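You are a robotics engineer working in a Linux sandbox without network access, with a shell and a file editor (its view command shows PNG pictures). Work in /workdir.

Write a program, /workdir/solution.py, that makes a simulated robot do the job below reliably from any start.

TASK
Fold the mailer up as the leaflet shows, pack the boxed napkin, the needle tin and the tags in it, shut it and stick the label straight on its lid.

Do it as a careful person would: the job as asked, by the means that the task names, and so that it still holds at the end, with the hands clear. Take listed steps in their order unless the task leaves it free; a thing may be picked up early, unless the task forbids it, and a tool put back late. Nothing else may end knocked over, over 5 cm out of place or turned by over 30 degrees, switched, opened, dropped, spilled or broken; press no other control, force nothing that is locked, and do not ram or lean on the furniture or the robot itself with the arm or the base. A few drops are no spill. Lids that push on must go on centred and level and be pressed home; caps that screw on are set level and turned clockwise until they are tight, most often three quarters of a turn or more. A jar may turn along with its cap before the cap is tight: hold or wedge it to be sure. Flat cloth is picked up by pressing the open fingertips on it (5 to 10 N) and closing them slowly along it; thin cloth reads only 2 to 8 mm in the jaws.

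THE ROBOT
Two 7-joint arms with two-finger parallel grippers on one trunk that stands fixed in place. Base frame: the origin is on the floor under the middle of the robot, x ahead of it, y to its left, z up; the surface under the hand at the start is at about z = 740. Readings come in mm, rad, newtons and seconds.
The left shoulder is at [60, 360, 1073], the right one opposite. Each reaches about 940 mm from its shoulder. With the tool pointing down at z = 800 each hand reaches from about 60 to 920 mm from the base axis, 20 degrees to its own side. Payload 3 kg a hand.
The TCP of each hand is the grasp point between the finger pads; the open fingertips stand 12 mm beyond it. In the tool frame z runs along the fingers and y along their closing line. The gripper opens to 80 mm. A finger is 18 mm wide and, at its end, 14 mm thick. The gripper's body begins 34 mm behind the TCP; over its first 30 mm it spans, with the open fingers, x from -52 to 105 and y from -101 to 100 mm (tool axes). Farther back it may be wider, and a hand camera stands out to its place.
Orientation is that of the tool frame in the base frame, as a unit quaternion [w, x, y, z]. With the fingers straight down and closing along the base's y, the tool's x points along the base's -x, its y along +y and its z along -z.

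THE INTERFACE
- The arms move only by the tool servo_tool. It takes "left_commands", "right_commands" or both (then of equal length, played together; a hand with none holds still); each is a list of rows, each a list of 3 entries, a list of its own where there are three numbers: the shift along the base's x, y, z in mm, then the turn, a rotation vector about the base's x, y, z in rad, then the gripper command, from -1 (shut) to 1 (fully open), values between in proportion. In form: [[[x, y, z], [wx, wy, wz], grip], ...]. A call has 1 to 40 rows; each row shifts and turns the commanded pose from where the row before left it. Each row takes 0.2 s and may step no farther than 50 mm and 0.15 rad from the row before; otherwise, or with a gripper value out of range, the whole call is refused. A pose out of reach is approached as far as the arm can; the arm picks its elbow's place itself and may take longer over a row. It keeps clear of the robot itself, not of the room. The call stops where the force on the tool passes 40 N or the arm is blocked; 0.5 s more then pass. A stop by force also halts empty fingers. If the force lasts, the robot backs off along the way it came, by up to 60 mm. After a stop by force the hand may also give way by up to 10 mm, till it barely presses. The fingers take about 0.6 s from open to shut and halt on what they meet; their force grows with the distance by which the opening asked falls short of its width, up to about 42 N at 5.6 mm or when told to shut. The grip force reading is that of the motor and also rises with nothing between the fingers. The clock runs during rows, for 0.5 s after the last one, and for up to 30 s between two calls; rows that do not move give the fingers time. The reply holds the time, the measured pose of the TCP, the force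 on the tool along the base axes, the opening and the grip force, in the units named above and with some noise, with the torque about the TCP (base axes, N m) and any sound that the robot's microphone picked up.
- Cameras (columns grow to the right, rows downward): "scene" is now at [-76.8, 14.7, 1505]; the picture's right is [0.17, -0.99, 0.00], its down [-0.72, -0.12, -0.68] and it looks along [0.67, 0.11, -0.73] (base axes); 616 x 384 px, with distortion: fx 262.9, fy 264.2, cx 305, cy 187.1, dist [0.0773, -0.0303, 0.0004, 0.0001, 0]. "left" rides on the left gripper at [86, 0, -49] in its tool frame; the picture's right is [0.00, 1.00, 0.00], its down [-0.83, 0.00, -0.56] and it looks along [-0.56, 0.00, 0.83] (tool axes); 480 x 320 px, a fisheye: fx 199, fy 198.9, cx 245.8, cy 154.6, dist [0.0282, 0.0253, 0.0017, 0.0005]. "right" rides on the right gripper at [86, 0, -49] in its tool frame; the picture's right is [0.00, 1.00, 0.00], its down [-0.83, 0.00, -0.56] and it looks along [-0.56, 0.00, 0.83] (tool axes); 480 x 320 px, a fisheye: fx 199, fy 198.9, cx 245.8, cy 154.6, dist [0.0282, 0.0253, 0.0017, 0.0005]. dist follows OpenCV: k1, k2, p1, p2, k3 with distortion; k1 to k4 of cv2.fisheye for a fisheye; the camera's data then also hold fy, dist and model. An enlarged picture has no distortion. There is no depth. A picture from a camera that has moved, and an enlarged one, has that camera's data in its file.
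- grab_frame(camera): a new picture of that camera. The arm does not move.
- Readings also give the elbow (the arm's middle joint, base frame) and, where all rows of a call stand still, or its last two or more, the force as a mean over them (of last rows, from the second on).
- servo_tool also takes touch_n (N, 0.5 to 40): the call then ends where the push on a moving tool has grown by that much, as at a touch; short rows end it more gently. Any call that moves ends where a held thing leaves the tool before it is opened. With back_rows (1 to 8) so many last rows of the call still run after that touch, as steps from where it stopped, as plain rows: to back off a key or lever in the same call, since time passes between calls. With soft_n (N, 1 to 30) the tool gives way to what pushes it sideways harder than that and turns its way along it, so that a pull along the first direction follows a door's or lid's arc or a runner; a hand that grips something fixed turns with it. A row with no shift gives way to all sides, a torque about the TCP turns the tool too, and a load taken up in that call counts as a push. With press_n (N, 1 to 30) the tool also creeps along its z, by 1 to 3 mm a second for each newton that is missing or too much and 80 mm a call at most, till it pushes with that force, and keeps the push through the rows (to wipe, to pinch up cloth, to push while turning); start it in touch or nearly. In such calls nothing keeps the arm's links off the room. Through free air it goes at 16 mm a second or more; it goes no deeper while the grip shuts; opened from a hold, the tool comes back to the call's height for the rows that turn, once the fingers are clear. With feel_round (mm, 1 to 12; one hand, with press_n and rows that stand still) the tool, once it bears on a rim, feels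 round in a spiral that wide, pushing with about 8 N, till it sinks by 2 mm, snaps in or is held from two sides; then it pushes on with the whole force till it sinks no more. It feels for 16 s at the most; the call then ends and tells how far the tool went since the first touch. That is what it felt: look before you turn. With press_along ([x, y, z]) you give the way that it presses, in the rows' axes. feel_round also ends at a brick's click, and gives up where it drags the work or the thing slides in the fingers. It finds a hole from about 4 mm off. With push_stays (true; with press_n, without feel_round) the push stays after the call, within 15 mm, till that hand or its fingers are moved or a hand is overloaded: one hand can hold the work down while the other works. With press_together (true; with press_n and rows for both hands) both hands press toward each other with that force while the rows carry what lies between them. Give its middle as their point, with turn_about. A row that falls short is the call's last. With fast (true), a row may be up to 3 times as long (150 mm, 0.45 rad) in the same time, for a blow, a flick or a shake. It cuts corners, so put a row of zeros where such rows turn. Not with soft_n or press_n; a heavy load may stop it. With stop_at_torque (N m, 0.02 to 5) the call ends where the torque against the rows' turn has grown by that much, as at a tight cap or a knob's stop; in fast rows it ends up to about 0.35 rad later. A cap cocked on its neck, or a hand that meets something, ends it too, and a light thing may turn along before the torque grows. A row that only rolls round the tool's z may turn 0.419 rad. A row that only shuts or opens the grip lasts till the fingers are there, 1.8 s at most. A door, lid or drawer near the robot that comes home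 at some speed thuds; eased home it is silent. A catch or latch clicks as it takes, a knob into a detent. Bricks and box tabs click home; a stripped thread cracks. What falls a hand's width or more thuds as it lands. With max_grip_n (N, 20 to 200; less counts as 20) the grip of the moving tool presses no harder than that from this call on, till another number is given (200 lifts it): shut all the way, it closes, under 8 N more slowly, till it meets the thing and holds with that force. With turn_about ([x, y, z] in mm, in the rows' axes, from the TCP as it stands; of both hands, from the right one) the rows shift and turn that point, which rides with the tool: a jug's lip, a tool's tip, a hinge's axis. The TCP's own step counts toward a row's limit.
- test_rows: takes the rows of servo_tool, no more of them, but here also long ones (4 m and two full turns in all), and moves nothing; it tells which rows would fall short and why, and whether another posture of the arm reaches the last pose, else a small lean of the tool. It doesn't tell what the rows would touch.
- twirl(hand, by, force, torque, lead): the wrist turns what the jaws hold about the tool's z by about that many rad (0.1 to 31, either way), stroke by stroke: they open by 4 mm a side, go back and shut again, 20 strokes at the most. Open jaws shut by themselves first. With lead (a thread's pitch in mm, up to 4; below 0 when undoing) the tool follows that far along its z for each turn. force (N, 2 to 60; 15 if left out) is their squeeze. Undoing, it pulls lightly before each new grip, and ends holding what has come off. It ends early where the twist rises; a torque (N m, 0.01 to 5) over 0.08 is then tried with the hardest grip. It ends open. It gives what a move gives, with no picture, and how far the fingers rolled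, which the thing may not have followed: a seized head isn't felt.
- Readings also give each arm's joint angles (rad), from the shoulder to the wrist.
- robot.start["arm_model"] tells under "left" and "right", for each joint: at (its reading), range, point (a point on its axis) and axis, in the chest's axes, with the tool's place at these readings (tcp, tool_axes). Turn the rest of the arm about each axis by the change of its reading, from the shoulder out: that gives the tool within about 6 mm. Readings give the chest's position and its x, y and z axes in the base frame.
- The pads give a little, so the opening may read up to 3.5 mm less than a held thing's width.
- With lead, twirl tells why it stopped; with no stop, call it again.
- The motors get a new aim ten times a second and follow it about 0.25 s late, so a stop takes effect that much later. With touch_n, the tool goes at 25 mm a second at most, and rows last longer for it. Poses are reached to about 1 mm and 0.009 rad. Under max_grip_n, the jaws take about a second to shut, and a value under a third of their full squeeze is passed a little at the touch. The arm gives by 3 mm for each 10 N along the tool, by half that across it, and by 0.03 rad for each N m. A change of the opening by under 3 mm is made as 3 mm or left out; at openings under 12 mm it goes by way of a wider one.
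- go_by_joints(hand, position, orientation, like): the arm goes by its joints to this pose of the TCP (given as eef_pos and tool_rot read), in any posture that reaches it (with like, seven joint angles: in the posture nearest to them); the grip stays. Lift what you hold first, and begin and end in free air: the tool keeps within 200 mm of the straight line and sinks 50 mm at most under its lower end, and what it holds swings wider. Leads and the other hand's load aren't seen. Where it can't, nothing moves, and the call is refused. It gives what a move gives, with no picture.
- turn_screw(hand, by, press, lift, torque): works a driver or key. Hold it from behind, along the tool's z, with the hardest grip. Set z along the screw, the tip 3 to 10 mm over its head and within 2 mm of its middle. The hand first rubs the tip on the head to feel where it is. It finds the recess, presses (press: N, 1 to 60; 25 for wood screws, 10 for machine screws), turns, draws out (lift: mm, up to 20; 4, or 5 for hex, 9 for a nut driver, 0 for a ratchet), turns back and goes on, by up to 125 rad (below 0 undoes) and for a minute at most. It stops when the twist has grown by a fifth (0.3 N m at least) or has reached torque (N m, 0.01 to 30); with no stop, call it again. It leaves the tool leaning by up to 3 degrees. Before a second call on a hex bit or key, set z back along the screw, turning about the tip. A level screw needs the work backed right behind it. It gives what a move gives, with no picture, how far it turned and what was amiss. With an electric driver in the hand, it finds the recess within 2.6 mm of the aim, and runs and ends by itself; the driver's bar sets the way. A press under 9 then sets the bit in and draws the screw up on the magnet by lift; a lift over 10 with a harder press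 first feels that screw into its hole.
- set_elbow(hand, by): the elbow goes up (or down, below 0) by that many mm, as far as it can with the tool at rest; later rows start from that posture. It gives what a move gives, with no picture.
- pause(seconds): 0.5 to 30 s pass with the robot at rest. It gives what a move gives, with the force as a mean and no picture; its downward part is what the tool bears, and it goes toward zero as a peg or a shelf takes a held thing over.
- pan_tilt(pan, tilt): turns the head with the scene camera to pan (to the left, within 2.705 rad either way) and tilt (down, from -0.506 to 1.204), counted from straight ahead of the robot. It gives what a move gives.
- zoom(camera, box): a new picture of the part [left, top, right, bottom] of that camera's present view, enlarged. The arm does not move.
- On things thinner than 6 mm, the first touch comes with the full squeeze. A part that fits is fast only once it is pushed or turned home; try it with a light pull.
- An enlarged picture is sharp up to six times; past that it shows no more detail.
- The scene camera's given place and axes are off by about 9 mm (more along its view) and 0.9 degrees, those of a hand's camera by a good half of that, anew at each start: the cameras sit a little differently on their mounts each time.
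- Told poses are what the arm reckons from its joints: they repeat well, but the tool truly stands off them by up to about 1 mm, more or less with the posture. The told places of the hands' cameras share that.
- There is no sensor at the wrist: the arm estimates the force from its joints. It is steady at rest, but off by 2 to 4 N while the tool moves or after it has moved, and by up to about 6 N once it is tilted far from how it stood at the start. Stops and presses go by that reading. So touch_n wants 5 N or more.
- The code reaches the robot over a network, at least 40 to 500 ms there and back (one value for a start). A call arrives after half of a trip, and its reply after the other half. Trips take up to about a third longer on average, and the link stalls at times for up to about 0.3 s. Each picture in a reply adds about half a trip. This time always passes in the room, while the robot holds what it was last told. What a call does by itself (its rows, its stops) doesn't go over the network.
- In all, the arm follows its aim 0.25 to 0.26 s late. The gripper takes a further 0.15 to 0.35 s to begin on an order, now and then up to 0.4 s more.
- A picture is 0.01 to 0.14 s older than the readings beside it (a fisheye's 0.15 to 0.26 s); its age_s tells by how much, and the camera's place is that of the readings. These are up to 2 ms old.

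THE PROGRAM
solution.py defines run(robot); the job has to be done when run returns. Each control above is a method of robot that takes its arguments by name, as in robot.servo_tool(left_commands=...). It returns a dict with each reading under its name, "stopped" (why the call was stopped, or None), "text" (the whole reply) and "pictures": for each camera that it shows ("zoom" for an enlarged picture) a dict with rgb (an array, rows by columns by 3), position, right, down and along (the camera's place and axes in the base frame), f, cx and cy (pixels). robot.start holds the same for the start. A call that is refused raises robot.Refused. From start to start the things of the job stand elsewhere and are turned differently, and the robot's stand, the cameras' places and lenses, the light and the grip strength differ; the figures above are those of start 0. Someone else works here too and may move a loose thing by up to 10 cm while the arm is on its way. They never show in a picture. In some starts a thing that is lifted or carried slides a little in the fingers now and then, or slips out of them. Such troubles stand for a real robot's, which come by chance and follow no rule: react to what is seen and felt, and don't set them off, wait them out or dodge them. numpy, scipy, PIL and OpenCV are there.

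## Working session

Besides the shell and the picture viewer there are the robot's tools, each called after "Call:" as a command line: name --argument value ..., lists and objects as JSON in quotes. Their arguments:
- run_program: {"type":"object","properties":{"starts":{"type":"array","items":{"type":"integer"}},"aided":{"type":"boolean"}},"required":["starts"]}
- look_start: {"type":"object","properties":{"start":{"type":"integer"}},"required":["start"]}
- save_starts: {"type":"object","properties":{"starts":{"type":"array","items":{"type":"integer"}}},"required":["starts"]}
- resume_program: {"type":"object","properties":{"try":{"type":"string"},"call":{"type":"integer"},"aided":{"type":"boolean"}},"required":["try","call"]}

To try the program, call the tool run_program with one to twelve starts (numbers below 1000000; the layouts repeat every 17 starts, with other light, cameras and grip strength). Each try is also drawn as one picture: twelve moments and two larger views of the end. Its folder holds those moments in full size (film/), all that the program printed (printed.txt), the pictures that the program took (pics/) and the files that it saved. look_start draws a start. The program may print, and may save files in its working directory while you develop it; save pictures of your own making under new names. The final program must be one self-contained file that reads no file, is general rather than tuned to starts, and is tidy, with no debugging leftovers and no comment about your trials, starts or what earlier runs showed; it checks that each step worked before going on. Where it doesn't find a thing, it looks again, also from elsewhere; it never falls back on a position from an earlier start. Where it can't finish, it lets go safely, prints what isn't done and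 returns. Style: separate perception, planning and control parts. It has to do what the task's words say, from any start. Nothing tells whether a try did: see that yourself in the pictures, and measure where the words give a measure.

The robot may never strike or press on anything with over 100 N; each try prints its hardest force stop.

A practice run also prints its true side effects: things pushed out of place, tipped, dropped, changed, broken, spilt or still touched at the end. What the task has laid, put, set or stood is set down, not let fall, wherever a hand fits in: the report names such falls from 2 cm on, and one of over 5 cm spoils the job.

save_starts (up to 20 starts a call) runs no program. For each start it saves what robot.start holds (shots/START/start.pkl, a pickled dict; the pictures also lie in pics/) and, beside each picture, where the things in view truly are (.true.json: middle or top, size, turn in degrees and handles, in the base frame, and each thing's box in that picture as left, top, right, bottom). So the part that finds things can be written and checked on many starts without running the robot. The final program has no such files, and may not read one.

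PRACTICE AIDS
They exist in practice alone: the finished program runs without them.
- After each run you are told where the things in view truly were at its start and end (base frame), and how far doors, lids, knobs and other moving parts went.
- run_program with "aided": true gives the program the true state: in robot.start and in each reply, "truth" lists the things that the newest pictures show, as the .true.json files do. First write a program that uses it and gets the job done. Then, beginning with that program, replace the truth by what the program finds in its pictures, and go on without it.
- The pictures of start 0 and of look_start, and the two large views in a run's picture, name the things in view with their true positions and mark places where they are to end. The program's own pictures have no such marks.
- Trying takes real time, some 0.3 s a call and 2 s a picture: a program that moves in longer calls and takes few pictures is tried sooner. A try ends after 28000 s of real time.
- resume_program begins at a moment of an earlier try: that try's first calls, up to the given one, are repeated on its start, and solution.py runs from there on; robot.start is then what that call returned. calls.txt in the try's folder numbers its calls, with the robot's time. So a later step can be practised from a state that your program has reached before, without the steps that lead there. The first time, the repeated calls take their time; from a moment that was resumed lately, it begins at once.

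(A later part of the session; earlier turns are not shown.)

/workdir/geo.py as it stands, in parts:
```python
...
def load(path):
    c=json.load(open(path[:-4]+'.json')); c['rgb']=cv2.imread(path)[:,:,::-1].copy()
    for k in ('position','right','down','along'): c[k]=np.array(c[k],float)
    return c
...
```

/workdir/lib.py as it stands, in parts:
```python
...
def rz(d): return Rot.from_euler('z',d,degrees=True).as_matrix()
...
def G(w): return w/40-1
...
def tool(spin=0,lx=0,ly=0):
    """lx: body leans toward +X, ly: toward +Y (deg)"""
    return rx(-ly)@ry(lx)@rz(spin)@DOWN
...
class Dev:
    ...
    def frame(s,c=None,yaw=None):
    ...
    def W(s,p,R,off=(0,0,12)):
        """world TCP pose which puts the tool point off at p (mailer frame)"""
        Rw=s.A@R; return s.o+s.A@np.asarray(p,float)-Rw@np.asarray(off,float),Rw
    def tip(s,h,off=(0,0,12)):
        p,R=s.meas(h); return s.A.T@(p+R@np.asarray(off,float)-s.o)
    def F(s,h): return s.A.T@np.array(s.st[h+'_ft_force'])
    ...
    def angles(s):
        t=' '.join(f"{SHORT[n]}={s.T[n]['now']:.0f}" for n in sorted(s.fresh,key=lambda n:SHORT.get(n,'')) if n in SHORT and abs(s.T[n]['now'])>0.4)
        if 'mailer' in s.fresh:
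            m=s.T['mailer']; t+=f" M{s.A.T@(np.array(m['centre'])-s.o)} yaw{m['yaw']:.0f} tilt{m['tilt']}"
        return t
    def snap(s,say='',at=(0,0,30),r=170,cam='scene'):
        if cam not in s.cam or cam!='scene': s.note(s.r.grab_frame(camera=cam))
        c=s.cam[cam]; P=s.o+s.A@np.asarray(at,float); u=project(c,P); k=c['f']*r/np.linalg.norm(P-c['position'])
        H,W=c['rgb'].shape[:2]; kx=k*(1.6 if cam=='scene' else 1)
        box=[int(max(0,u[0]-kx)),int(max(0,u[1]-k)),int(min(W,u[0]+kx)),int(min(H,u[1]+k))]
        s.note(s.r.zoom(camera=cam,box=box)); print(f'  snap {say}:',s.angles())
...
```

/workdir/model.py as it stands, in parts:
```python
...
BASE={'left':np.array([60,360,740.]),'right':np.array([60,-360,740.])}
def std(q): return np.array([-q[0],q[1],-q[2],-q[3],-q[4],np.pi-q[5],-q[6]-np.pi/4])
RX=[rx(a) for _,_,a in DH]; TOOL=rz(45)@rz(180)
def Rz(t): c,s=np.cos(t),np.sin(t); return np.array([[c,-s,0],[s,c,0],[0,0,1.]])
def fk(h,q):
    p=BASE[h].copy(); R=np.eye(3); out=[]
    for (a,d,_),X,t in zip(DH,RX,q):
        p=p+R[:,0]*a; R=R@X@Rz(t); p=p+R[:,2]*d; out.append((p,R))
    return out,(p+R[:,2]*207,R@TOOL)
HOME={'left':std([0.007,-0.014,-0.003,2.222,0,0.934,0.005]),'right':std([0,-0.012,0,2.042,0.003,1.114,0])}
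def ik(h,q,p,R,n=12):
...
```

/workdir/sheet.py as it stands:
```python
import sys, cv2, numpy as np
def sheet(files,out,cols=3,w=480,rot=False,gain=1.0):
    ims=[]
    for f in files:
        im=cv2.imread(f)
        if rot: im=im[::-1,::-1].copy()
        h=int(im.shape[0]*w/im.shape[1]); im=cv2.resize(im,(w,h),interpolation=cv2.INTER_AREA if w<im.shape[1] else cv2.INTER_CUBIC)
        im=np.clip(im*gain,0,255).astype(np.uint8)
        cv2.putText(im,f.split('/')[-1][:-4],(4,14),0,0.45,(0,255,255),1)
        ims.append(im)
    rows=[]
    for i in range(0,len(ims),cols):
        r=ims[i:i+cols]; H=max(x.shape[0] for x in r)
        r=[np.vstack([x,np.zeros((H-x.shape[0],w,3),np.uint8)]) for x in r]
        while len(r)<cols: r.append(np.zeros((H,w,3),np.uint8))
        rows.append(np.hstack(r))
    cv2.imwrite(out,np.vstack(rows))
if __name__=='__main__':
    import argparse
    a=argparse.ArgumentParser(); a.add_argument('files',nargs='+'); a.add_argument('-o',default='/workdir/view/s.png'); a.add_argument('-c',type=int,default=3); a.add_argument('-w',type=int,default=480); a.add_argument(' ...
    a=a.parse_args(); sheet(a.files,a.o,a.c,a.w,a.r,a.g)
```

View /workdir/view/layouts.png

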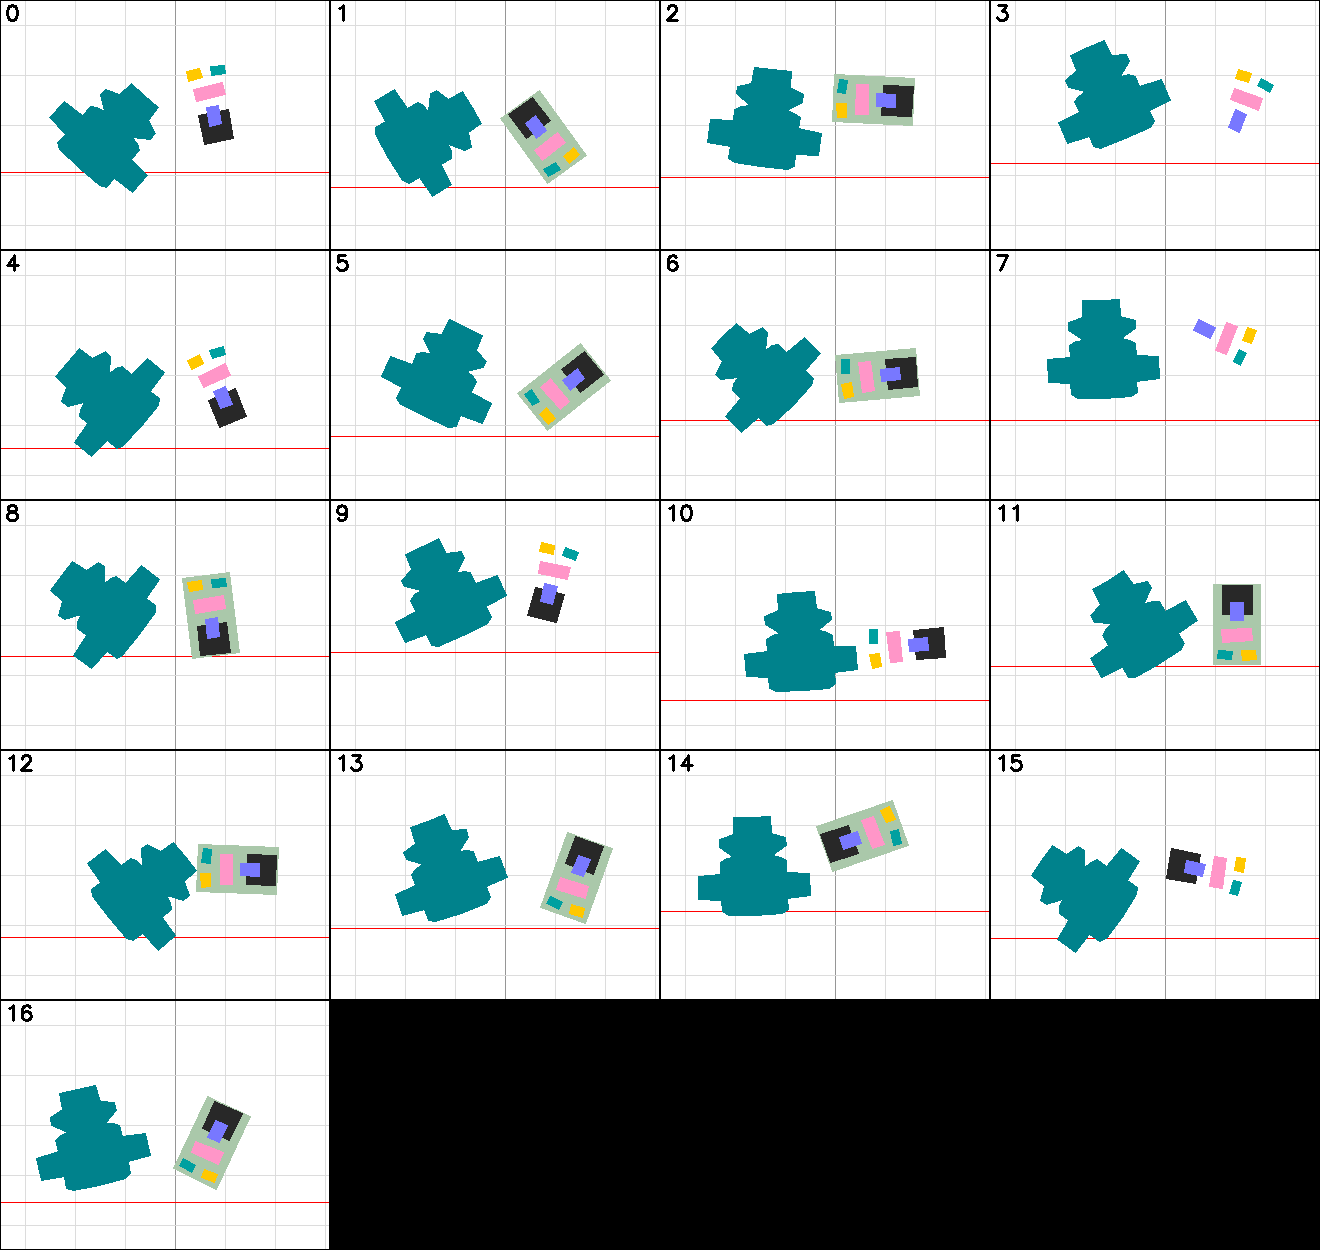

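```bash
cd /workdir && cat runs/031_start13/printed.txt | head -30; ls runs/031_start13 runs/002_start7/pics view; python3 -c "
import json
t=json.load(open('shots/14/pics/000_scene.true.json'))
for x in (t if isinstance(t,list) else t.get('things',t)): print(x)
" | cut -c1-420; nproc; python3 -c "import mujoco"; python3 -c "
import pickle
s=pickle.load(open('shots/0/start.pkl','rb'))
print(s.keys()); print(s['arm_model'])"
```

```text
hold           t=6 | l tip[-7.9 24.9  6.6] lag[ 0.1 -0.1  7.6] F[-0.2 -4.5 20.9] w16.0/0 |  M[-0.2  0.5  1. ] yaw-70 tilt0
above          t=10 | r tip[  -0.9 -134.9   14.9] lag[-0.9 -1.1 -0.1] F[-0.8 -0.4 -0.2] w44.1/0 |  M[-0.2  0.5  1. ] yaw-70 tilt0
table          t=13 | r tip[  -1.3 -131.     0.1] lag[-1.3 -0.3  2.1] F[ 0.7 -0.8  6.5] w44.1/0 |  M[-0.2  0.5  1. ] yaw-70 tilt0
hover          t=14 | r tip[  -0.6 -131.5    0.2] lag[-0.6 -0.8  0.5] F[-1.   0.6  2.4] w44.1/0 |  M[-0.2  0.5  1. ] yaw-70 tilt0
y-116          t=16 | r tip[  -0.2 -126.3   -0.1] lag[-0.2 -1.6  0.2] F[-0.3 -2.2  4.3] w44.1/0 |  M[-0.2  0.5  1. ] yaw-70 tilt0
y-112          t=18 | r tip[  -0.2 -125.6    0. ] lag[-0.2 -4.9  0.3] F[-1.  -3.9  4.8] w44.1/0 |  M[-0.2  0.5  1. ] yaw-70 tilt0
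y-109          t=20 | r tip[  -0.2 -125.6    0. ] lag[-0.2 -7.9  0.3] F[-1.1 -3.6  4.7] w44.1/0 |  M[-0.2  0.5  1. ] yaw-70 tilt0
a4             t=21 | r tip[  -0.1 -125.5    0. ] lag[-0.1 -7.9 -4. ] F[-1.  -3.6  4.7] w44.1/0 |  M[-0.2  0.5  1. ] yaw-70 tilt0
a8             t=22 | r tip[  -0.1 -125.5    0. ] lag[-0.1 -8.3 -8.3] F[-1.  -3.4  4.7] w44.1/0 |  M[-0.2  0.5  1. ] yaw-70 tilt0
a12            t=24 | r tip[  -0.1 -125.5    0. ] lag[ -0.1  -9.  -12.6] F[-1.1 -3.3  4.6] w44.1/0 |  M[-0.2  0.5  1. ] yaw-70 tilt0
a16            t=25 | r tip[  -0.2 -125.5    0. ] lag[ -0.2 -10.  -16.8] F[-1.  -3.1  4.5] w44.1/0 |  M[-0.2  0.5  1. ] yaw-70 tilt0
a22            t=26 | r tip[  -0.2 -125.4    0. ] lag[ -0.2 -10.4 -22.9] F[-1.  -3.1  4.7] w44.1/0 |  M[-0.2  0.5  1. ] yaw-70 tilt0
a30            t=28 | r tip[  -0.2 -125.4    0. ] lag[ -0.2 -12.7 -30.7] F[-1.1 -3.3  4.4] w44.1/0 |  M[-0.2  0.5  1. ] yaw-70 tilt0
a40            t=29 | r tip[  -0.2 -125.4    0. ] lag[ -0.2 -17.6 -39.6] F[-1.1 -3.1  4.7] w44.1/0 |  M[-0.2  0.5  1. ] yaw-70 tilt0
a50            t=31 | r tip[  -0.2 -125.3    0. ] lag[ -0.1 -24.2 -47.2] F[-1.  -3.   4.6] w44.1/0 |  M[-0.2  0.5  1. ] yaw-70 tilt0
               t=31 | l tip[-7.8 25.4  6.7] lag[0.2 0.4 7.7] F[ 0.4 -2.5 19.8] w16.0/0 | r tip[  -0.2 -125.3    0. ] lag[ -0.1 -24.2 -47.2] F[-1.  -3.   4.6] w44.1/0 |  M[-0.2  0.5  1. ] yaw-70 tilt0
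  snap :  M[-0.2  0.5  1. ] yaw-70 tilt0
runs/002_start7/pics:
000_left.json
000_left.png
000_right.json
000_right.png
000_scene.json
000_scene.png
002_scene.json
002_scene.png
003_zoom.json
003_zoom.png
004_zoom.json
004_zoom.png
006_left.json
006_left.png
007_zoom.json
007_zoom.png
010_left.json
010_left.png
011_zoom.json
011_zoom.png
013_right.json
013_right.png
014_zoom.json
014_zoom.png

runs/031_start13:
calls.txt
film
film.png
pics
printed.txt
solution.py

view:
a.png
all0.png
all1.png
b.png
layouts.png
s.png
{'name': 'mailer', 'centre': [555.0, 323.0, 741.0], 'size': [176.0, 103.0, 3.0], 'yaw': -88.0, 'tilt': 0, 'foot_top_z': [740.0, 743.0], 'box': [230, 188, 280, 211]}
{'name': 'boxed napkin', 'centre': [770.0, -152.0, 754.0], 'size': [120.0, 50.0, 16.0], 'yaw': 21.0, 'tilt': 0, 'foot_top_z': [746.0, 762.0], 'box': [367, 161, 388, 183]}
{'name': 'mailer inside', 'top': [559.0, 323.0, 743.0], 'size': [132.0, 76.0], 'yaw': -88.0}
{'name': 'needle tin', 'centre': [750.0, -244.0, 754.0], 'size': [55.0, 33.0, 16.0], 'yaw': 14.0, 'tilt': 0, 'foot_top_z': [746.0, 762.0], 'box': [392, 171, 405, 182]}
{'name': 'tags', 'centre': [841.0, -212.0, 754.0], 'size': [55.0, 38.0, 16.0], 'yaw': 23.0, 'tilt': 0, 'foot_top_z': [746.0, 762.0], 'box': [382, 157, 397, 168]}
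{'name': 'label', 'centre': [739.0, -62.0, 821.0], 'size': [50.0, 75.0, 0.0], 'yaw': 19.0, 'tilt': 0, 'foot_top_z': [820.0, 822.0], 'box': [346, 157, 367, 168]}
{'name': 'label feeder', 'centre': [724.0, -19.0, 783.0], 'size': [120.0, 118.0, 75.0], 'yaw': 19.0, 'tilt': 0, 'foot_top_z': [746.0, 821.0], 'box': [327, 153, 363, 189]}
{'name': 'mailer front wall', 'centre': [471.0, 320.0, 741.0], 'moves': 'turns', 'axis': [-0.04, 1.0, 0.0], 'pivot': [504.0, 321.0, 741.0], 'now': -0.0, 'shut_open': [90.0, 0.0], 'box': [226, 207, 275, 225]}
{'name': 'order board', 'centre': [755.0, -110.0, 743.0], 'size': [190.0, 320.0, 6.0], 'yaw': 19.0, 'tilt': 0, 'foot_top_z': [740.0, 746.0], 'box': [324, 156, 411, 197]}
{'name': 'mailer right front ear', 'centre': [477.0, 212.0, 741.0], 'handles': [[481.0, 195.0, 741.0]], 'moves': 'turns', 'axis': [-1.0, -0.04, 0.0], 'pivot': [474.0, 235.0, 741.0], 'now': -0.0, 'shut_open': [90.0, 0.0], 'box': [271, 212, 286, 225]}
{'name': 'mailer right outer wall', 'centre': [560.0, 202.0, 741.0], 'moves': 'turns', 'axis': [-1.0, -0.04, 0.0], 'pivot': [558.0, 235.0, 741.0], 'now': -0.0, 'shut_open': [90.0, 0.0], 'box': [276, 191, 296, 213]}
{'name': 'mailer left front ear', 'centre': [468.0, 427.0, 741.0], 'handles': [[471.0, 444.0, 741.0]], 'moves': 'turns', 'axis': [1.0, 0.04, 0.0], 'pivot': [467.0, 404.0, 741.0], 'now': -0.0, 'shut_open': [90.0, 0.0], 'box': [215, 207, 231, 221]}
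{'name': 'mailer right wall top', 'centre': [561.0, 166.0, 741.0], 'moves': 'turns', 'axis': [-1.0, -0.04, 0.0], 'pivot': [561.0, 170.0, 741.0], 'now': -0.0, 'shut_open': [90.0, 0.0], 'box': [292, 193, 297, 212]}
{'name': 'mailer right inner wall', 'centre': [562.0, 131.0, 741.0], 'handles': [[563.0, 107.0, 741.0]], 'moves': 'turns', 'axis': [-1.0, -0.04, 0.0], 'pivot': [561.0, 163.0, 741.0], 'now': -0.0, 'shut_open': [90.0, 0.0], 'box': [294, 193, 312, 213]}
{'name': 'mailer left outer wall', 'centre': [550.0, 444.0, 741.0], 'moves': 'turns', 'axis': [1.0, 0.04, 0.0], 'pivot': [552.0, 411.0, 741.0], 'now': -0.0, 'shut_open': [90.0, 0.0], 'box': [213, 186, 238, 208]}
{'name': 'mailer back wall', 'centre': [639.0, 326.0, 741.0], 'moves': 'turns', 'axis': [0.04, -1.0, 0.0], 'pivot': [606.0, 325.0, 741.0], 'now': -0.0, 'shut_open': [90.0, 0.0], 'box': [239, 177, 282, 191]}
2
dict_keys(['stopped', 'text', 'time', 'left_eef_pos', 'left_tool_rot', 'left_ft_force', 'left_wrist_torque', 'left_grip_width', 'left_finger_force', 'left_joint angles', 'left_elbow', 'right_eef_pos', 'right_tool_rot', 'right_ft_force', 'right_wrist_torque', 'right_grip_width', 'right_finger_force', 'right_joint angles', 'right_elbow', 'chest position', 'chest axes', 'head pan, tilt', 'pictures', 'arm_model'])
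{'left': {'at': [0.00785, -0.01431, -0.00332, 2.22215, 0.00017, 0.93375, 0.00471], 'range': [[-2.86234, 2.86234], [-1.72788, 1.72788], [-2.86234, 2.86234], [0.10472, 3.03687], [-2.86234, 2.86234], [-0.57596, 3.12414], [-3.64774, 2.07694]], 'point': [[60.0, 360.0, 0.0], [60.0, 360.0, 0.0], [55.5, 360.0, 316.0], [137.9, 359.7, 317.2], [495.7, 358.0, 155.1], [495.7, 358.0, 155.1], [583.7, 357.6, 48.1]], 'axis': [[0.0, 0.0, -1.0], [0.0078, 1.0, 0.0], [0.0144, -0.0001, -0.9999], [0.0045, 1.0, 0.0], [-0.8039, 0.0036, 0.5948], [0.0044, 1.0, -0.0002], [0.0, 0.0002, 1.0]], 'slides': [False, False, False, False, False, False, False], 'tcp': [583.7, 357.6, -51.9], 'tool_axes': [[-1.0, -0.0002, 0.0], [-0.0002, 1.0, -0.0002], [0.0, -0.0002, -1.0]]}, 'right': {'at': [0.20979, -0.01274, 0.07522, 2.04134, 0.00279, 1.11387, 0.28484], 'range': [[-2.86234, 2.86234], [-1.72788, 1.72788], [-2.86234, 2.86234], [0.10472, 3.03687], [-2.86234, 2.86234], [-0.57596, 3.12414], [-3.64774, 2.07694]], 'point': [[60.0, -360.0, 0.0], [60.0, -360.0, 0.0], [56.1, -360.8, 316.0], [135.2, -337.6, 317.0], [500.8, -230.6, 221.3], [500.8, -230.6, 221.3], [585.1, -205.8, 114.2]], 'axis': [[0.0, 0.0, 1.0], [-0.2083, 0.9781, 0.0], [-0.0125, -0.0027, 0.9999], [-0.2813, 0.9596, -0.001], [0.8609, 0.2519, -0.442], [-0.2801, 0.96, 0.0016], [-0.0012, 0.0013, -1.0]], 'slides': [False, False, False, False, False, False, False], 'tcp': [585.0, -205.7, 14.2], 'tool_axes': [[-1.0, 0.001, 0.0012], [0.001, 1.0, 0.0013], [-0.0012, 0.0013, -1.0]]}}
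```

```bash
cd /workdir && python3 -c "import mujoco; print(mujoco.__version__)"; python3 -m pip list 2>/dev/null | head -60; ls runs/002_start7/pics/*zoom.png
```

```text
3.10.0
runs/002_start7/pics/003_zoom.png
runs/002_start7/pics/004_zoom.png
runs/002_start7/pics/007_zoom.png
runs/002_start7/pics/011_zoom.png
runs/002_start7/pics/014_zoom.png
```

View /workdir/runs/002_start7/pics/003_zoom.png

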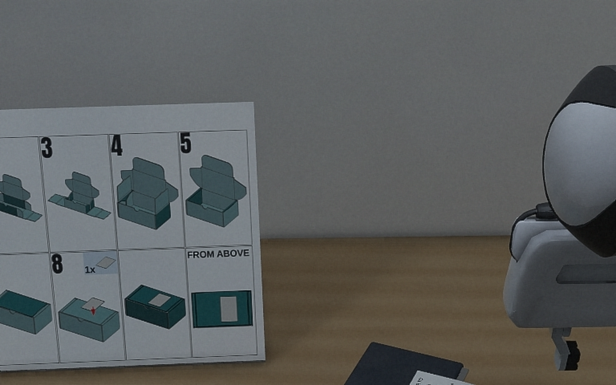

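```bash
cd /workdir && python3 sheet.py runs/002_start7/pics/007_zoom.png runs/002_start7/pics/011_zoom.png runs/002_start7/pics/014_zoom.png runs/002_start7/pics/004_zoom.png -w 760 -c 2 -g 1.4; ls runs/003_start7/pics | grep zoom.png
```

```text
004_zoom.png
005_zoom.png
006_zoom.png
007_zoom.png
008_zoom.png
009_zoom.png
013_zoom.png
014_zoom.png
015_zoom.png
016_zoom.png
017_zoom.png
020_zoom.png
021_zoom.png
023_zoom.png
024_zoom.png
```

View /workdir/view/s.png

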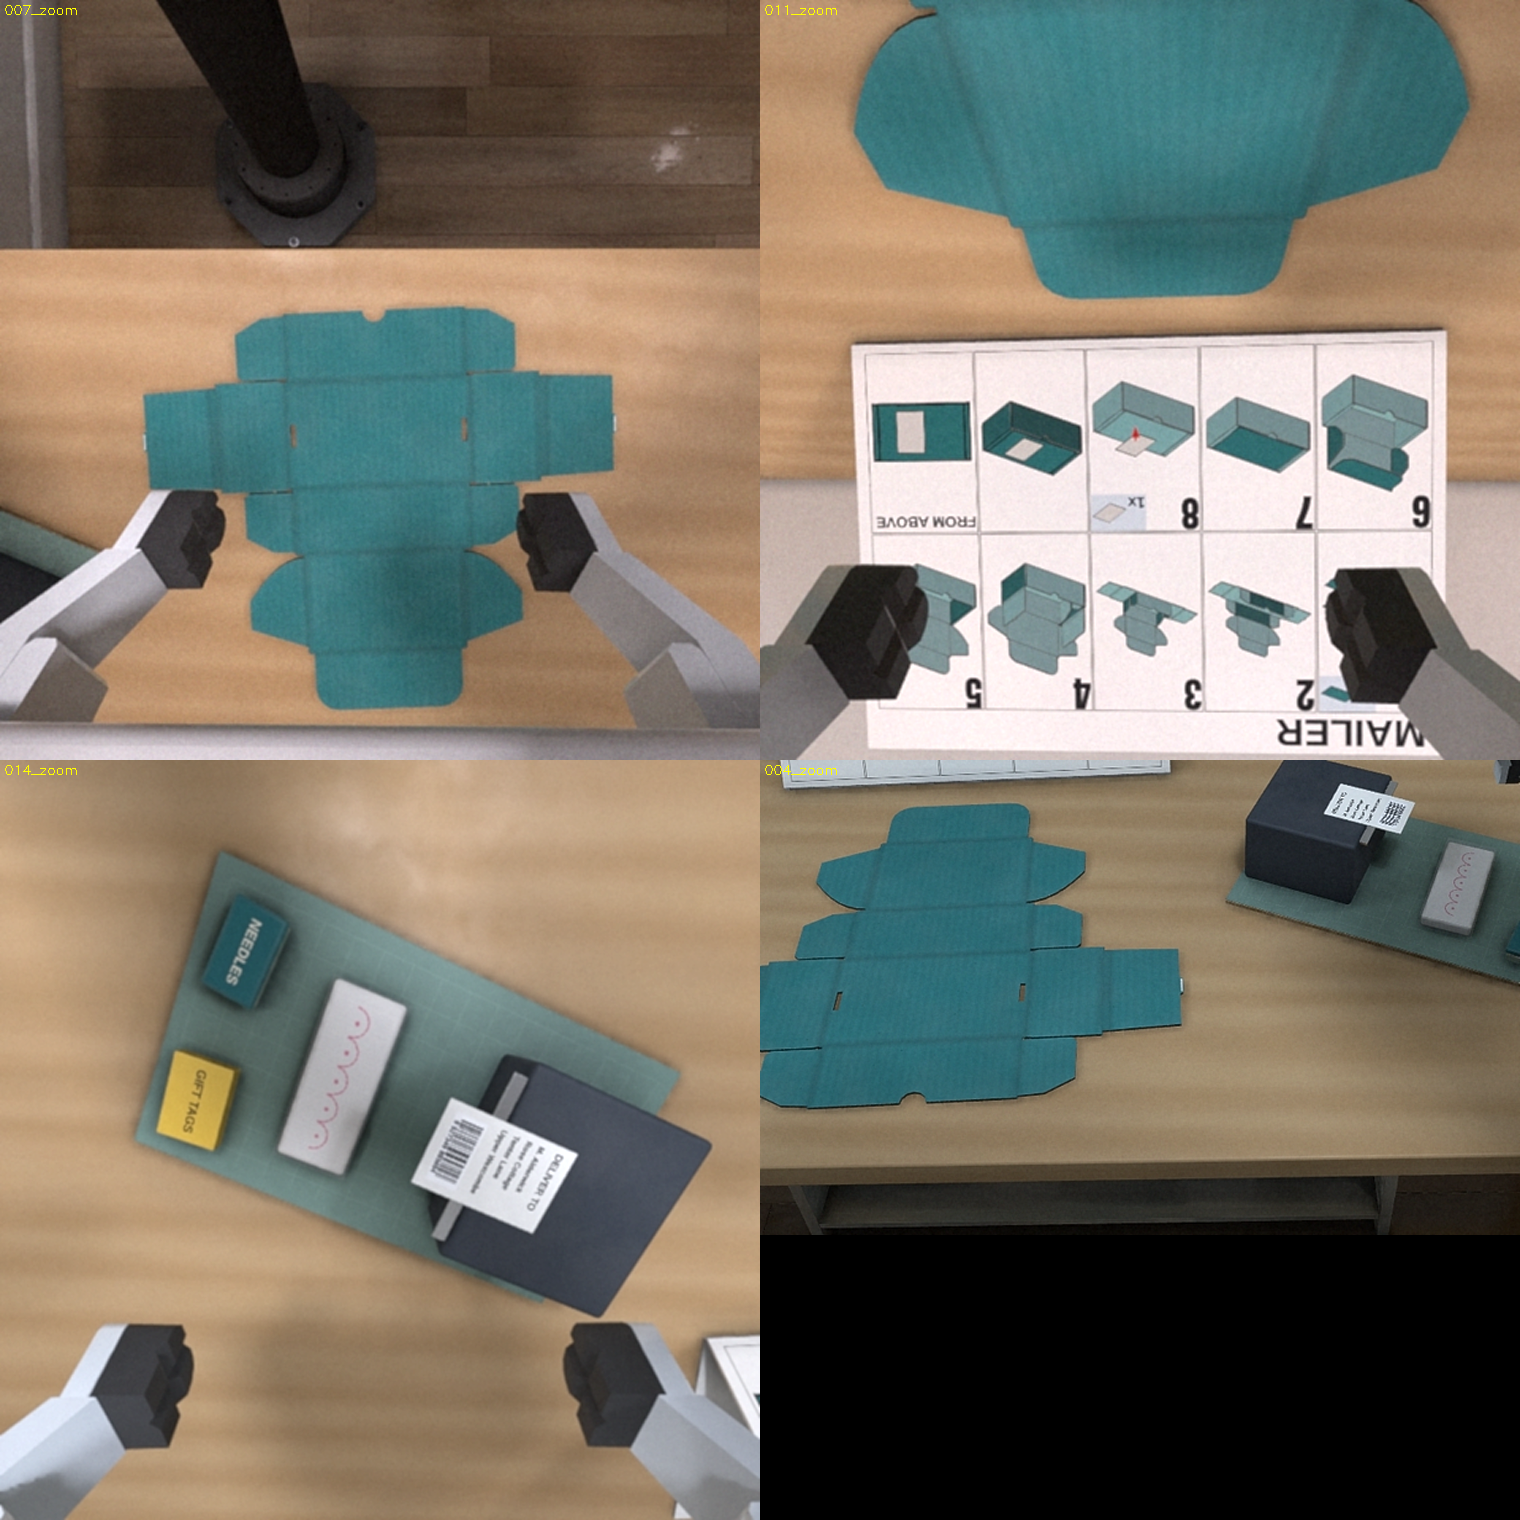

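```bash
cd /workdir
python3 - <<'EOF'
import re
s=open('model.py').read()
s=s.replace("def std(q): return np.array([-q[0],q[1],-q[2],-q[3],-q[4],np.pi-q[5],-q[6]-np.pi/4])",
"def std(q,h='left'):\n    m=-1 if h=='left' else 1\n    return np.array([m*q[0],q[1],m*q[2],-q[3],m*q[4],np.pi-q[5],m*q[6]+J7[h]])")
s=s.replace("BASE={","J7={'left':-np.pi/4,'right':np.pi/4}\nBASE={")
s=s.replace("TOOL=rz(45)@rz(180)","TOOL={'left':rz(225),'right':rz(135)}").replace("R@TOOL)","R@TOOL[h])")
s=s.replace("'right':std([0,-0.012,0,2.042,0.003,1.114,0])","'right':std([0.209,-0.012,0.075,2.042,0.003,1.114,0.284],'right')")
open('model.py','w').write(s)
EOF
python3 - <<'EOF'
import sys; sys.path.insert(0,'/workdir')
from model import *
import pickle
for h in HOME: print(h,fk(h,HOME[h])[1])
for n in (3,9):
    s=pickle.load(open(f'shots/{n}/start.pkl','rb'))
    for h in HOME: print(s['arm_model'][h]['range'][6], fk(h,std(s[h+'_joint angles'],h))[1][0],s[h+'_eef_pos'],s[h+'_tool_rot'])
EOF
```

```text
left (array([ 583.7,  357.9, 1020.9]), array([[-1., -0., -0.],
       [-0.,  1., -0.],
       [ 0., -0., -1.]]))
right (array([ 585. , -206.3, 1086.5]), array([[-1.,  0., -0.],
       [ 0.,  1.,  0.],
       [ 0.,  0., -1.]]))
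[-3.64774, 2.07694] [ 478.6   79.  1034. ] [478.4, 78.8, 1034.4] [0.0, 0.0, 1.0, 0.0]
[-3.64774, 2.07694] [ 321.1 -688.4 1007.8] [321.8, -688.6, 1007.8] [0.0, 0.0, 1.0, 0.0]
[-3.64774, 2.07694] [ 564.2  212.3 1063.9] [563.8, 211.5, 1063.2] [0.0, 0.0, 1.0, 0.0]
[-3.64774, 2.07694] [ 515.8 -200.  1069.4] [516.1, -200.4, 1070.1] [0.0, 0.0, 1.0, 0.0]
```

```bash
cd /workdir && cat > solution.py <<'EOF'
import sys; sys.path.insert(0,'/workdir')
from lib import *
def run(robot):
    try: go(Dev(robot))
    except SystemExit: pass
def go(d):
    d.frame()
    X=-30; Yp=-51.5+20
    def P(w,th,dz=0,dy=0): return d.W([X,Yp+dy,3+dz],tool(-90,0,th),(0,w/2+14,12))+(G(w),)
    d.go(left=[P(77,-0.7,80),P(77,-0.7,10)])
    d.go(left=P(77,-0.7,-6),step=2,say='press')
    for w in (74,71,68): d.go(left=[P(w,-0.7,-6)]*3,say=f'w{w}')
    for w,th in ((68,3),(68,6),(68,10),(68,15),(65,20),(65,25),(62,29),(59,32),(53,32),(47,32),(41,31)):
        d.go(left=P(w,th,-6),ang=0.025,say=f'w{w} th{th}')
    d.snap()
EOF
```

```text
(no output)
```

Call:
run_program --starts '[13]' --aided true

```text
start 13: the program ran to its end; ended at 28 s after 17 calls; force stops 0; side effects: mailer is still touched; picture: runs/032_start13/film.png
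truly, at the start (base frame, mm): mailer middle [556.0, 215.0, 741.0], turned -70.0 degrees; boxed napkin middle [547.0, -271.0, 754.0], turned -108.0 degrees; mailer inside top [559.0, 216.0, 743.0], turned -70.0 degrees; needle tin middle [488.0, -198.0, 754.0], turned -115.0 degrees; tags middle [455.0, -288.0, 754.0], turned -106.0 degrees; label middle [636.0, -304.0, 821.0], turned -110.0 degrees; label feeder middle [679.0, -319.0, 783.0], turned -110.0 degrees; mailer back wall middle [635.0, 243.0, 741.0], turned to -0.0 degrees (shut 90.0, open 0.0); order board middle [589.0, -286.0, 743.0], turned -110.0 degrees; mailer right outer wall middle [596.0, 101.0, 741.0], turned to -0.0 degrees (shut 90.0, open 0.0); mailer front wall middle [477.0, 186.0, 741.0], turned to 0.0 degrees (shut 90.0, open 0.0); mailer right back ear middle [669.0, 141.0, 741.0], turned to 0.0 degrees (shut 90.0, open 0.0); mailer right front ear middle [514.0, 86.0, 741.0], turned to -0.0 degrees (shut 90.0, open 0.0); mailer right wall top middle [608.0, 67.0, 741.0], turned to -0.0 degrees (shut 90.0, open 0.0); mailer right inner wall middle [620.0, 34.0, 741.0], turned to -0.0 degrees (shut 90.0, open 0.0); mailer left outer wall middle [515.0, 329.0, 741.0], turned to -0.0 degrees (shut 90.0, open 0.0)
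truly, at the end (base frame, mm): mailer middle [559.0, 214.0, 741.0], turned -70.0 degrees; boxed napkin middle [547.0, -271.0, 754.0], turned -108.0 degrees; mailer inside top [563.0, 215.0, 743.0], turned -70.0 degrees; needle tin middle [488.0, -198.0, 754.0], turned -115.0 degrees; tags middle [455.0, -288.0, 754.0], turned -106.0 degrees; label middle [636.0, -304.0, 821.0], turned -110.0 degrees; mailer front wall middle [480.0, 186.0, 742.0], turned to 0.2 degrees (shut 90.0, open 0.0); mailer left front ear middle [445.0, 288.0, 742.0], turned to 0.0 degrees (shut 90.0, open 0.0); mailer left outer wall middle [518.0, 328.0, 742.0], turned to 0.3 degrees (shut 90.0, open 0.0); mailer left wall top middle [506.0, 362.0, 742.0], turned to -0.0 degrees (shut 90.0, open 0.0); mailer right front ear middle [517.0, 85.0, 742.0], turned to 0.0 degrees (shut 90.0, open 0.0); mailer back wall middle [638.0, 242.0, 742.0], turned to -0.0 degrees (shut 90.0, open 0.0); mailer left back ear middle [601.0, 343.0, 742.0], turned to 0.0 degrees (shut 90.0, open 0.0); mailer right outer wall middle [600.0, 100.0, 742.0], turned to 0.1 degrees (shut 90.0, open 0.0); mailer left inner wall middle [495.0, 395.0, 742.0], turned to -0.0 degrees (shut 90.0, open 0.0); mailer right wall top middle [612.0, 66.0, 742.0], turned to 0.0 degrees (shut 90.0, open 0.0)
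truly, parts that move: mailer back wall turns from 90 (shut) to 0 (open) degrees: -0 at the start, -0 to -0 on the way, -0 at the end; mailer right outer wall turns from 90 (shut) to 0 (open) degrees: -0 at the start, -0 to 0.2 on the way, 0.1 at the end; mailer front wall turns from 90 (shut) to 0 (open) degrees: 0 at the start, 0 to 7.3 on the way, 0.2 at the end; mailer right back ear turns from 90 (shut) to 0 (open) degrees: 0 at the start, 0 to 0 on the way, 0 at the end; mailer right front ear turns from 90 (shut) to 0 (open) degrees: -0 at the start, -0 to -0 on the way, 0 at the end; mailer right wall top turns from 90 (shut) to 0 (open) degrees: -0 at the start, -0 to -0 on the way, 0 at the end; mailer right inner wall turns from 90 (shut) to 0 (open) degrees: -0 at the start, -0 to -0 on the way, -0 at the end; mailer left outer wall turns from 90 (shut) to 0 (open) degrees: -0 at the start, -0 to 0.3 on the way, 0.3 at the end
press          t=6 | l tip[-29.6 -83.6   1.8] lag[0.4 0.2 5.4] F[-4.7 -5.  14.9] w76.4/0 |  M[0.7 0.2 1. ] yaw-70 tilt0
w74            t=7 | l tip[-29.3 -82.4   1.8] lag[ 0.7 -0.1  5.4] F[-4.3 -3.4 15. ] w72.9/0 |  M[0.7 0.2 1. ] yaw-70 tilt0
w71            t=8 | l tip[-29.1 -81.2   2. ] lag[ 0.9 -0.4  5.6] F[-1.6 -4.7 14. ] w70.2/1 |  M[0.7 0.2 1. ] yaw-70 tilt0
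w68            t=10 | l tip[-28.8 -80.    1.9] lag[ 1.2 -0.7  5.5] F[-1.8 -6.8 15.1] w68.2/3 |  M[1.4 2.1 1. ] yaw-70 tilt0
w68 th3        t=11 | l tip[-28.7 -79.6   4.2] lag[ 1.3 -0.4  4.7] F[ 1.2 -3.1 11.7] w68.2/3 | F=4 M[1.4 2.1 1. ] yaw-70 tilt0
w68 th6        t=13 | l tip[-28.5 -78.8   6.3] lag[1.5 0.2 4.3] F[ 0.7 -3.7 10. ] w68.2/2 | F=7 M[1.7 3.  1. ] yaw-70 tilt0
w68 th10       t=14 | l tip[-28.5 -77.9   9.6] lag[1.5 0.6 4.3] F[ 0.6 -1.8 11.5] w66.7/0 |  M[1.7 3.  1. ] yaw-70 tilt0
w68 th15       t=16 | l tip[-28.6 -76.7  13.4] lag[1.3 0.9 4. ] F[ 1.4 -4.3 11.7] w66.3/0 |  M[1.7 3.  1. ] yaw-70 tilt0
w65 th20       t=18 | l tip[-28.5 -74.9  17.2] lag[1.5 0.1 4.3] F[ 0.5 -6.3 15.3] w65.9/0 |  M[1.7 3.  1. ] yaw-70 tilt0
w65 th25       t=20 | l tip[-28.6 -73.2  21.3] lag[1.4 0.3 4.7] F[-0.1 -6.5 10.6] w65.9/0 |  M[1.7 3.  1. ] yaw-70 tilt0
w62 th29       t=21 | l tip[-28.5 -69.9  22.9] lag[1.5 0.8 4.2] F[ 1.4 -6.7 11.9] w60.1/0 |  M[1.7 3.  1. ] yaw-70 tilt0
w59 th32       t=22 | l tip[-28.7 -68.7  24.6] lag[ 1.2 -0.4  4.7] F[ 0.2 -7.9 14.4] w59.7/0 |  M[1.7 3.  1. ] yaw-70 tilt0
w53 th32       t=24 | l tip[-28.6 -65.5  22.7] lag[1.4 0.3 4.3] F[ 0.5 -7.8 13.5] w51.1/0 |  M[1.7 3.  1. ] yaw-70 tilt0
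w47 th32       t=26 | l tip[-28.3 -62.2  21. ] lag[1.8 1.  4.2] F[-0.8 -7.8 13.9] w45.6/0 |  M[2.1 4.  1. ] yaw-70 tilt0
w41 th31       t=27 | l tip[-28.1 -60.6  19.3] lag[1.9 0.4 4.5] F[ 2.9 -6.9 12.7] w39.4/0 |  M[1.7 3.  1. ] yaw-70 tilt0
  snap :  M[1.7 3.  1. ] yaw-70 tilt0
```

```bash
cd /workdir && cat > solution.py <<'EOF'
import sys; sys.path.insert(0,'/workdir')
from lib import *
def run(robot):
    try: go(Dev(robot))
    except SystemExit: pass
def go(d):
    d.frame()
    X=-30; Yp=-51.5+22
    def P(w,th,dz=0,dy=0): return d.W([X,Yp+dy,3+dz],tool(-90,0,th),(0,w/2+14,12))+(G(w),)
    def rep(s):
        w=d.st['left_grip_width']; i=d.tip('left',(0,w/2+7,12)); o=d.tip('left',(0,-w/2,12))
        print(s,'in',i[1:],'out',o[1:],'F',d.F('left'),'tq %.2f'%(d.A.T@d.st['left_wrist_torque'])[0],'w',w,d.st['left_finger_force'],d.angles())
    d.go(left=[P(79,0.3,80),P(79,0.3,10)])
    dz=-9
    d.go(left=[P(79,0.3,dz)]*3,step=2); rep('press')
    w=79
    for th in (0.3,3,6,9,12,16,20,24,28,31):
        if th>1: d.go(left=[P(w,th,dz)]*3,ang=0.02); rep(f'th{th}')
        for k in range(5):
            if d.st['left_finger_force']>(10 if th<17 else 6): break
            w-=3; d.go(left=[P(w,th,dz)]*4); rep(f'  w{w}')
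        if w<45: break
    d.snap()
EOF
```

```text
(no output)
```

Call:
run_program --starts '[13]' --aided true

```text
start 13: the program ran to its end; ended at 14 s after 7 calls; force stops 1, the hardest at 40 N; side effects: mailer is still touched; picture: runs/033_start13/film.png
truly, at the start (base frame, mm): mailer middle [556.0, 215.0, 741.0], turned -70.0 degrees; boxed napkin middle [547.0, -271.0, 754.0], turned -108.0 degrees; mailer inside top [559.0, 216.0, 743.0], turned -70.0 degrees; needle tin middle [488.0, -198.0, 754.0], turned -115.0 degrees; tags middle [455.0, -288.0, 754.0], turned -106.0 degrees; label middle [636.0, -304.0, 821.0], turned -110.0 degrees; label feeder middle [679.0, -319.0, 783.0], turned -110.0 degrees; mailer back wall middle [635.0, 243.0, 741.0], turned to -0.0 degrees (shut 90.0, open 0.0); order board middle [589.0, -286.0, 743.0], turned -110.0 degrees; mailer right outer wall middle [596.0, 101.0, 741.0], turned to -0.0 degrees (shut 90.0, open 0.0); mailer front wall middle [477.0, 186.0, 741.0], turned to 0.0 degrees (shut 90.0, open 0.0); mailer right back ear middle [669.0, 141.0, 741.0], turned to 0.0 degrees (shut 90.0, open 0.0); mailer right front ear middle [514.0, 86.0, 741.0], turned to -0.0 degrees (shut 90.0, open 0.0); mailer right wall top middle [608.0, 67.0, 741.0], turned to -0.0 degrees (shut 90.0, open 0.0); mailer right inner wall middle [620.0, 34.0, 741.0], turned to -0.0 degrees (shut 90.0, open 0.0); mailer left outer wall middle [515.0, 329.0, 741.0], turned to -0.0 degrees (shut 90.0, open 0.0)
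truly, at the end (base frame, mm): mailer middle [563.0, 218.0, 742.0], turned -70.0 degrees; boxed napkin middle [547.0, -271.0, 754.0], turned -108.0 degrees; mailer inside top [567.0, 219.0, 743.0], turned -70.0 degrees; needle tin middle [488.0, -198.0, 754.0], turned -115.0 degrees; tags middle [455.0, -288.0, 754.0], turned -106.0 degrees; label middle [636.0, -304.0, 821.0], turned -110.0 degrees; mailer front wall middle [484.0, 190.0, 742.0], turned to 0.7 degrees (shut 90.0, open 0.0); mailer left front ear middle [449.0, 291.0, 742.0], turned to 1.2 degrees (shut 90.0, open 0.0); mailer left outer wall middle [523.0, 332.0, 742.0], turned to 0.6 degrees (shut 90.0, open 0.0); mailer right front ear middle [521.0, 89.0, 742.0], turned to 0.1 degrees (shut 90.0, open 0.0); mailer left wall top middle [511.0, 365.0, 742.0], turned to -0.1 degrees (shut 90.0, open 0.0); mailer back wall middle [642.0, 246.0, 742.0], turned to -0.0 degrees (shut 90.0, open 0.0); mailer right outer wall middle [604.0, 104.0, 742.0], turned to 0.3 degrees (shut 90.0, open 0.0); mailer left inner wall middle [499.0, 398.0, 742.0], turned to -0.0 degrees (shut 90.0, open 0.0); mailer left back ear middle [605.0, 347.0, 742.0], turned to 0.0 degrees (shut 90.0, open 0.0); mailer right wall top middle [616.0, 70.0, 742.0], turned to -0.1 degrees (shut 90.0, open 0.0)
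truly, parts that move: mailer back wall turns from 90 (shut) to 0 (open) degrees: -0 at the start, -0 to -0 on the way, -0 at the end; mailer right outer wall turns from 90 (shut) to 0 (open) degrees: -0 at the start, -0 to 0.8 on the way, 0.3 at the end; mailer front wall turns from 90 (shut) to 0 (open) degrees: 0 at the start, 0 to 0.7 on the way, 0.7 at the end; mailer right back ear turns from 90 (shut) to 0 (open) degrees: 0 at the start, 0 to 0 on the way, 0 at the end; mailer right front ear turns from 90 (shut) to 0 (open) degrees: -0 at the start, -0 to 0.1 on the way, 0.1 at the end; mailer right wall top turns from 90 (shut) to 0 (open) degrees: -0 at the start, -0.1 to -0 on the way, -0.1 at the end; mailer right inner wall turns from 90 (shut) to 0 (open) degrees: -0 at the start, -0 to -0 on the way, -0 at the end; mailer left outer wall turns from 90 (shut) to 0 (open) degrees: -0 at the start, -0 to 0.6 on the way, 0.6 at the end
press in [-35.5   3. ] out [-121.6    1.1] F [-3.6 -5.5 19.5] tq 0.91 w 79.2 0.0  M[0.7 0.2 1. ] yaw-70 tilt0
  w76 in [-35.7   3. ] out [-118.4    1.4] F [-2.4 -5.6 19.5] tq 0.91 w 75.7 0.1  M[0.7 0.2 1. ] yaw-70 tilt0
  w73 in [-35.8   2.7] out [-115.6    1.2] F [-1.8 -6.5 20.4] tq 0.86 w 72.9 1.5  M[0.7 0.2 1. ] yaw-70 tilt0
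  w70 in [-34.3   3.1] out [-113.8    1.5] F [-1.4 -6.3 20.9] tq 0.72 w 72.5 8.2 rO=1 M[1.4 2.1 1. ] yaw-70 tilt0
    ! ['stopped in row 4 (left hand): the force on the tool passed its limit at 40 N (the readings are from after the stop); the commanded pose is now the measured one']
ABORT          t=13 | l tip[-28.4 -75.9   2.2] lag[0. 0. 0.] F[ 0.7 -0.1  0.4] w71.8/0 | r tip[ 513.5 -218.1  283.2] lag[0.1 0.1 0. ] F[-0.3  0.2  0. ] w80.0/0 | F=1 lO=1 lfe=1 M[-0.7  8.1  1. ] yaw-70 tilt0
  snap : F=1 lO=1 lfe=1 M[-0.7  8.1  2. ] yaw-70 tilt0
```

```bash
cd /workdir && cat > solution.py <<'EOF'
import sys; sys.path.insert(0,'/workdir')
from lib import *
def run(robot):
    try: go(Dev(robot))
    except SystemExit: pass
def go(d):
    d.frame()
    X=-30; Yp=-51.5+22
    def P(w,th,dz=0,g=None): return d.W([X,Yp,3+dz],tool(-90,0,th),(0,w/2+14,12))+(G(g or w),)
    def rep(s):
        w=d.st['left_grip_width']; i=d.tip('left',(0,w/2+7,12)); o=d.tip('left',(0,-w/2,12))
        print(s,'in',i[1:],'out',o[1:],'F',d.F('left')[1:],'tq %.2f'%(d.A.T@d.st['left_wrist_torque'])[0],'w',w,d.st['left_finger_force'],d.angles())
    d.go(left=[P(73,0.3,80,79),P(73,0.3,10,79)])
    dz=-9
    d.go(left=[P(73,0.3,10,76)]*4)
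    d.go(left=[P(73,0.3,dz,76)]*3,step=2); rep('press')
    w=73; g=76
    for th in (0.3,3,6,9,12,16,20,24,28,31):
        if th>1: d.go(left=[P(w,th,dz,g)]*3,ang=0.02); rep(f'th{th}'); w=d.st['left_grip_width']
        for k in range(5):
            if d.st['left_finger_force']>(7 if th<17 else 5): break
            g-=3; d.go(left=[P(w,th,dz,g)]*4); rep(f'  g{g}')
        if g<45: break
    d.snap()
EOF
```

```text
(no output)
```

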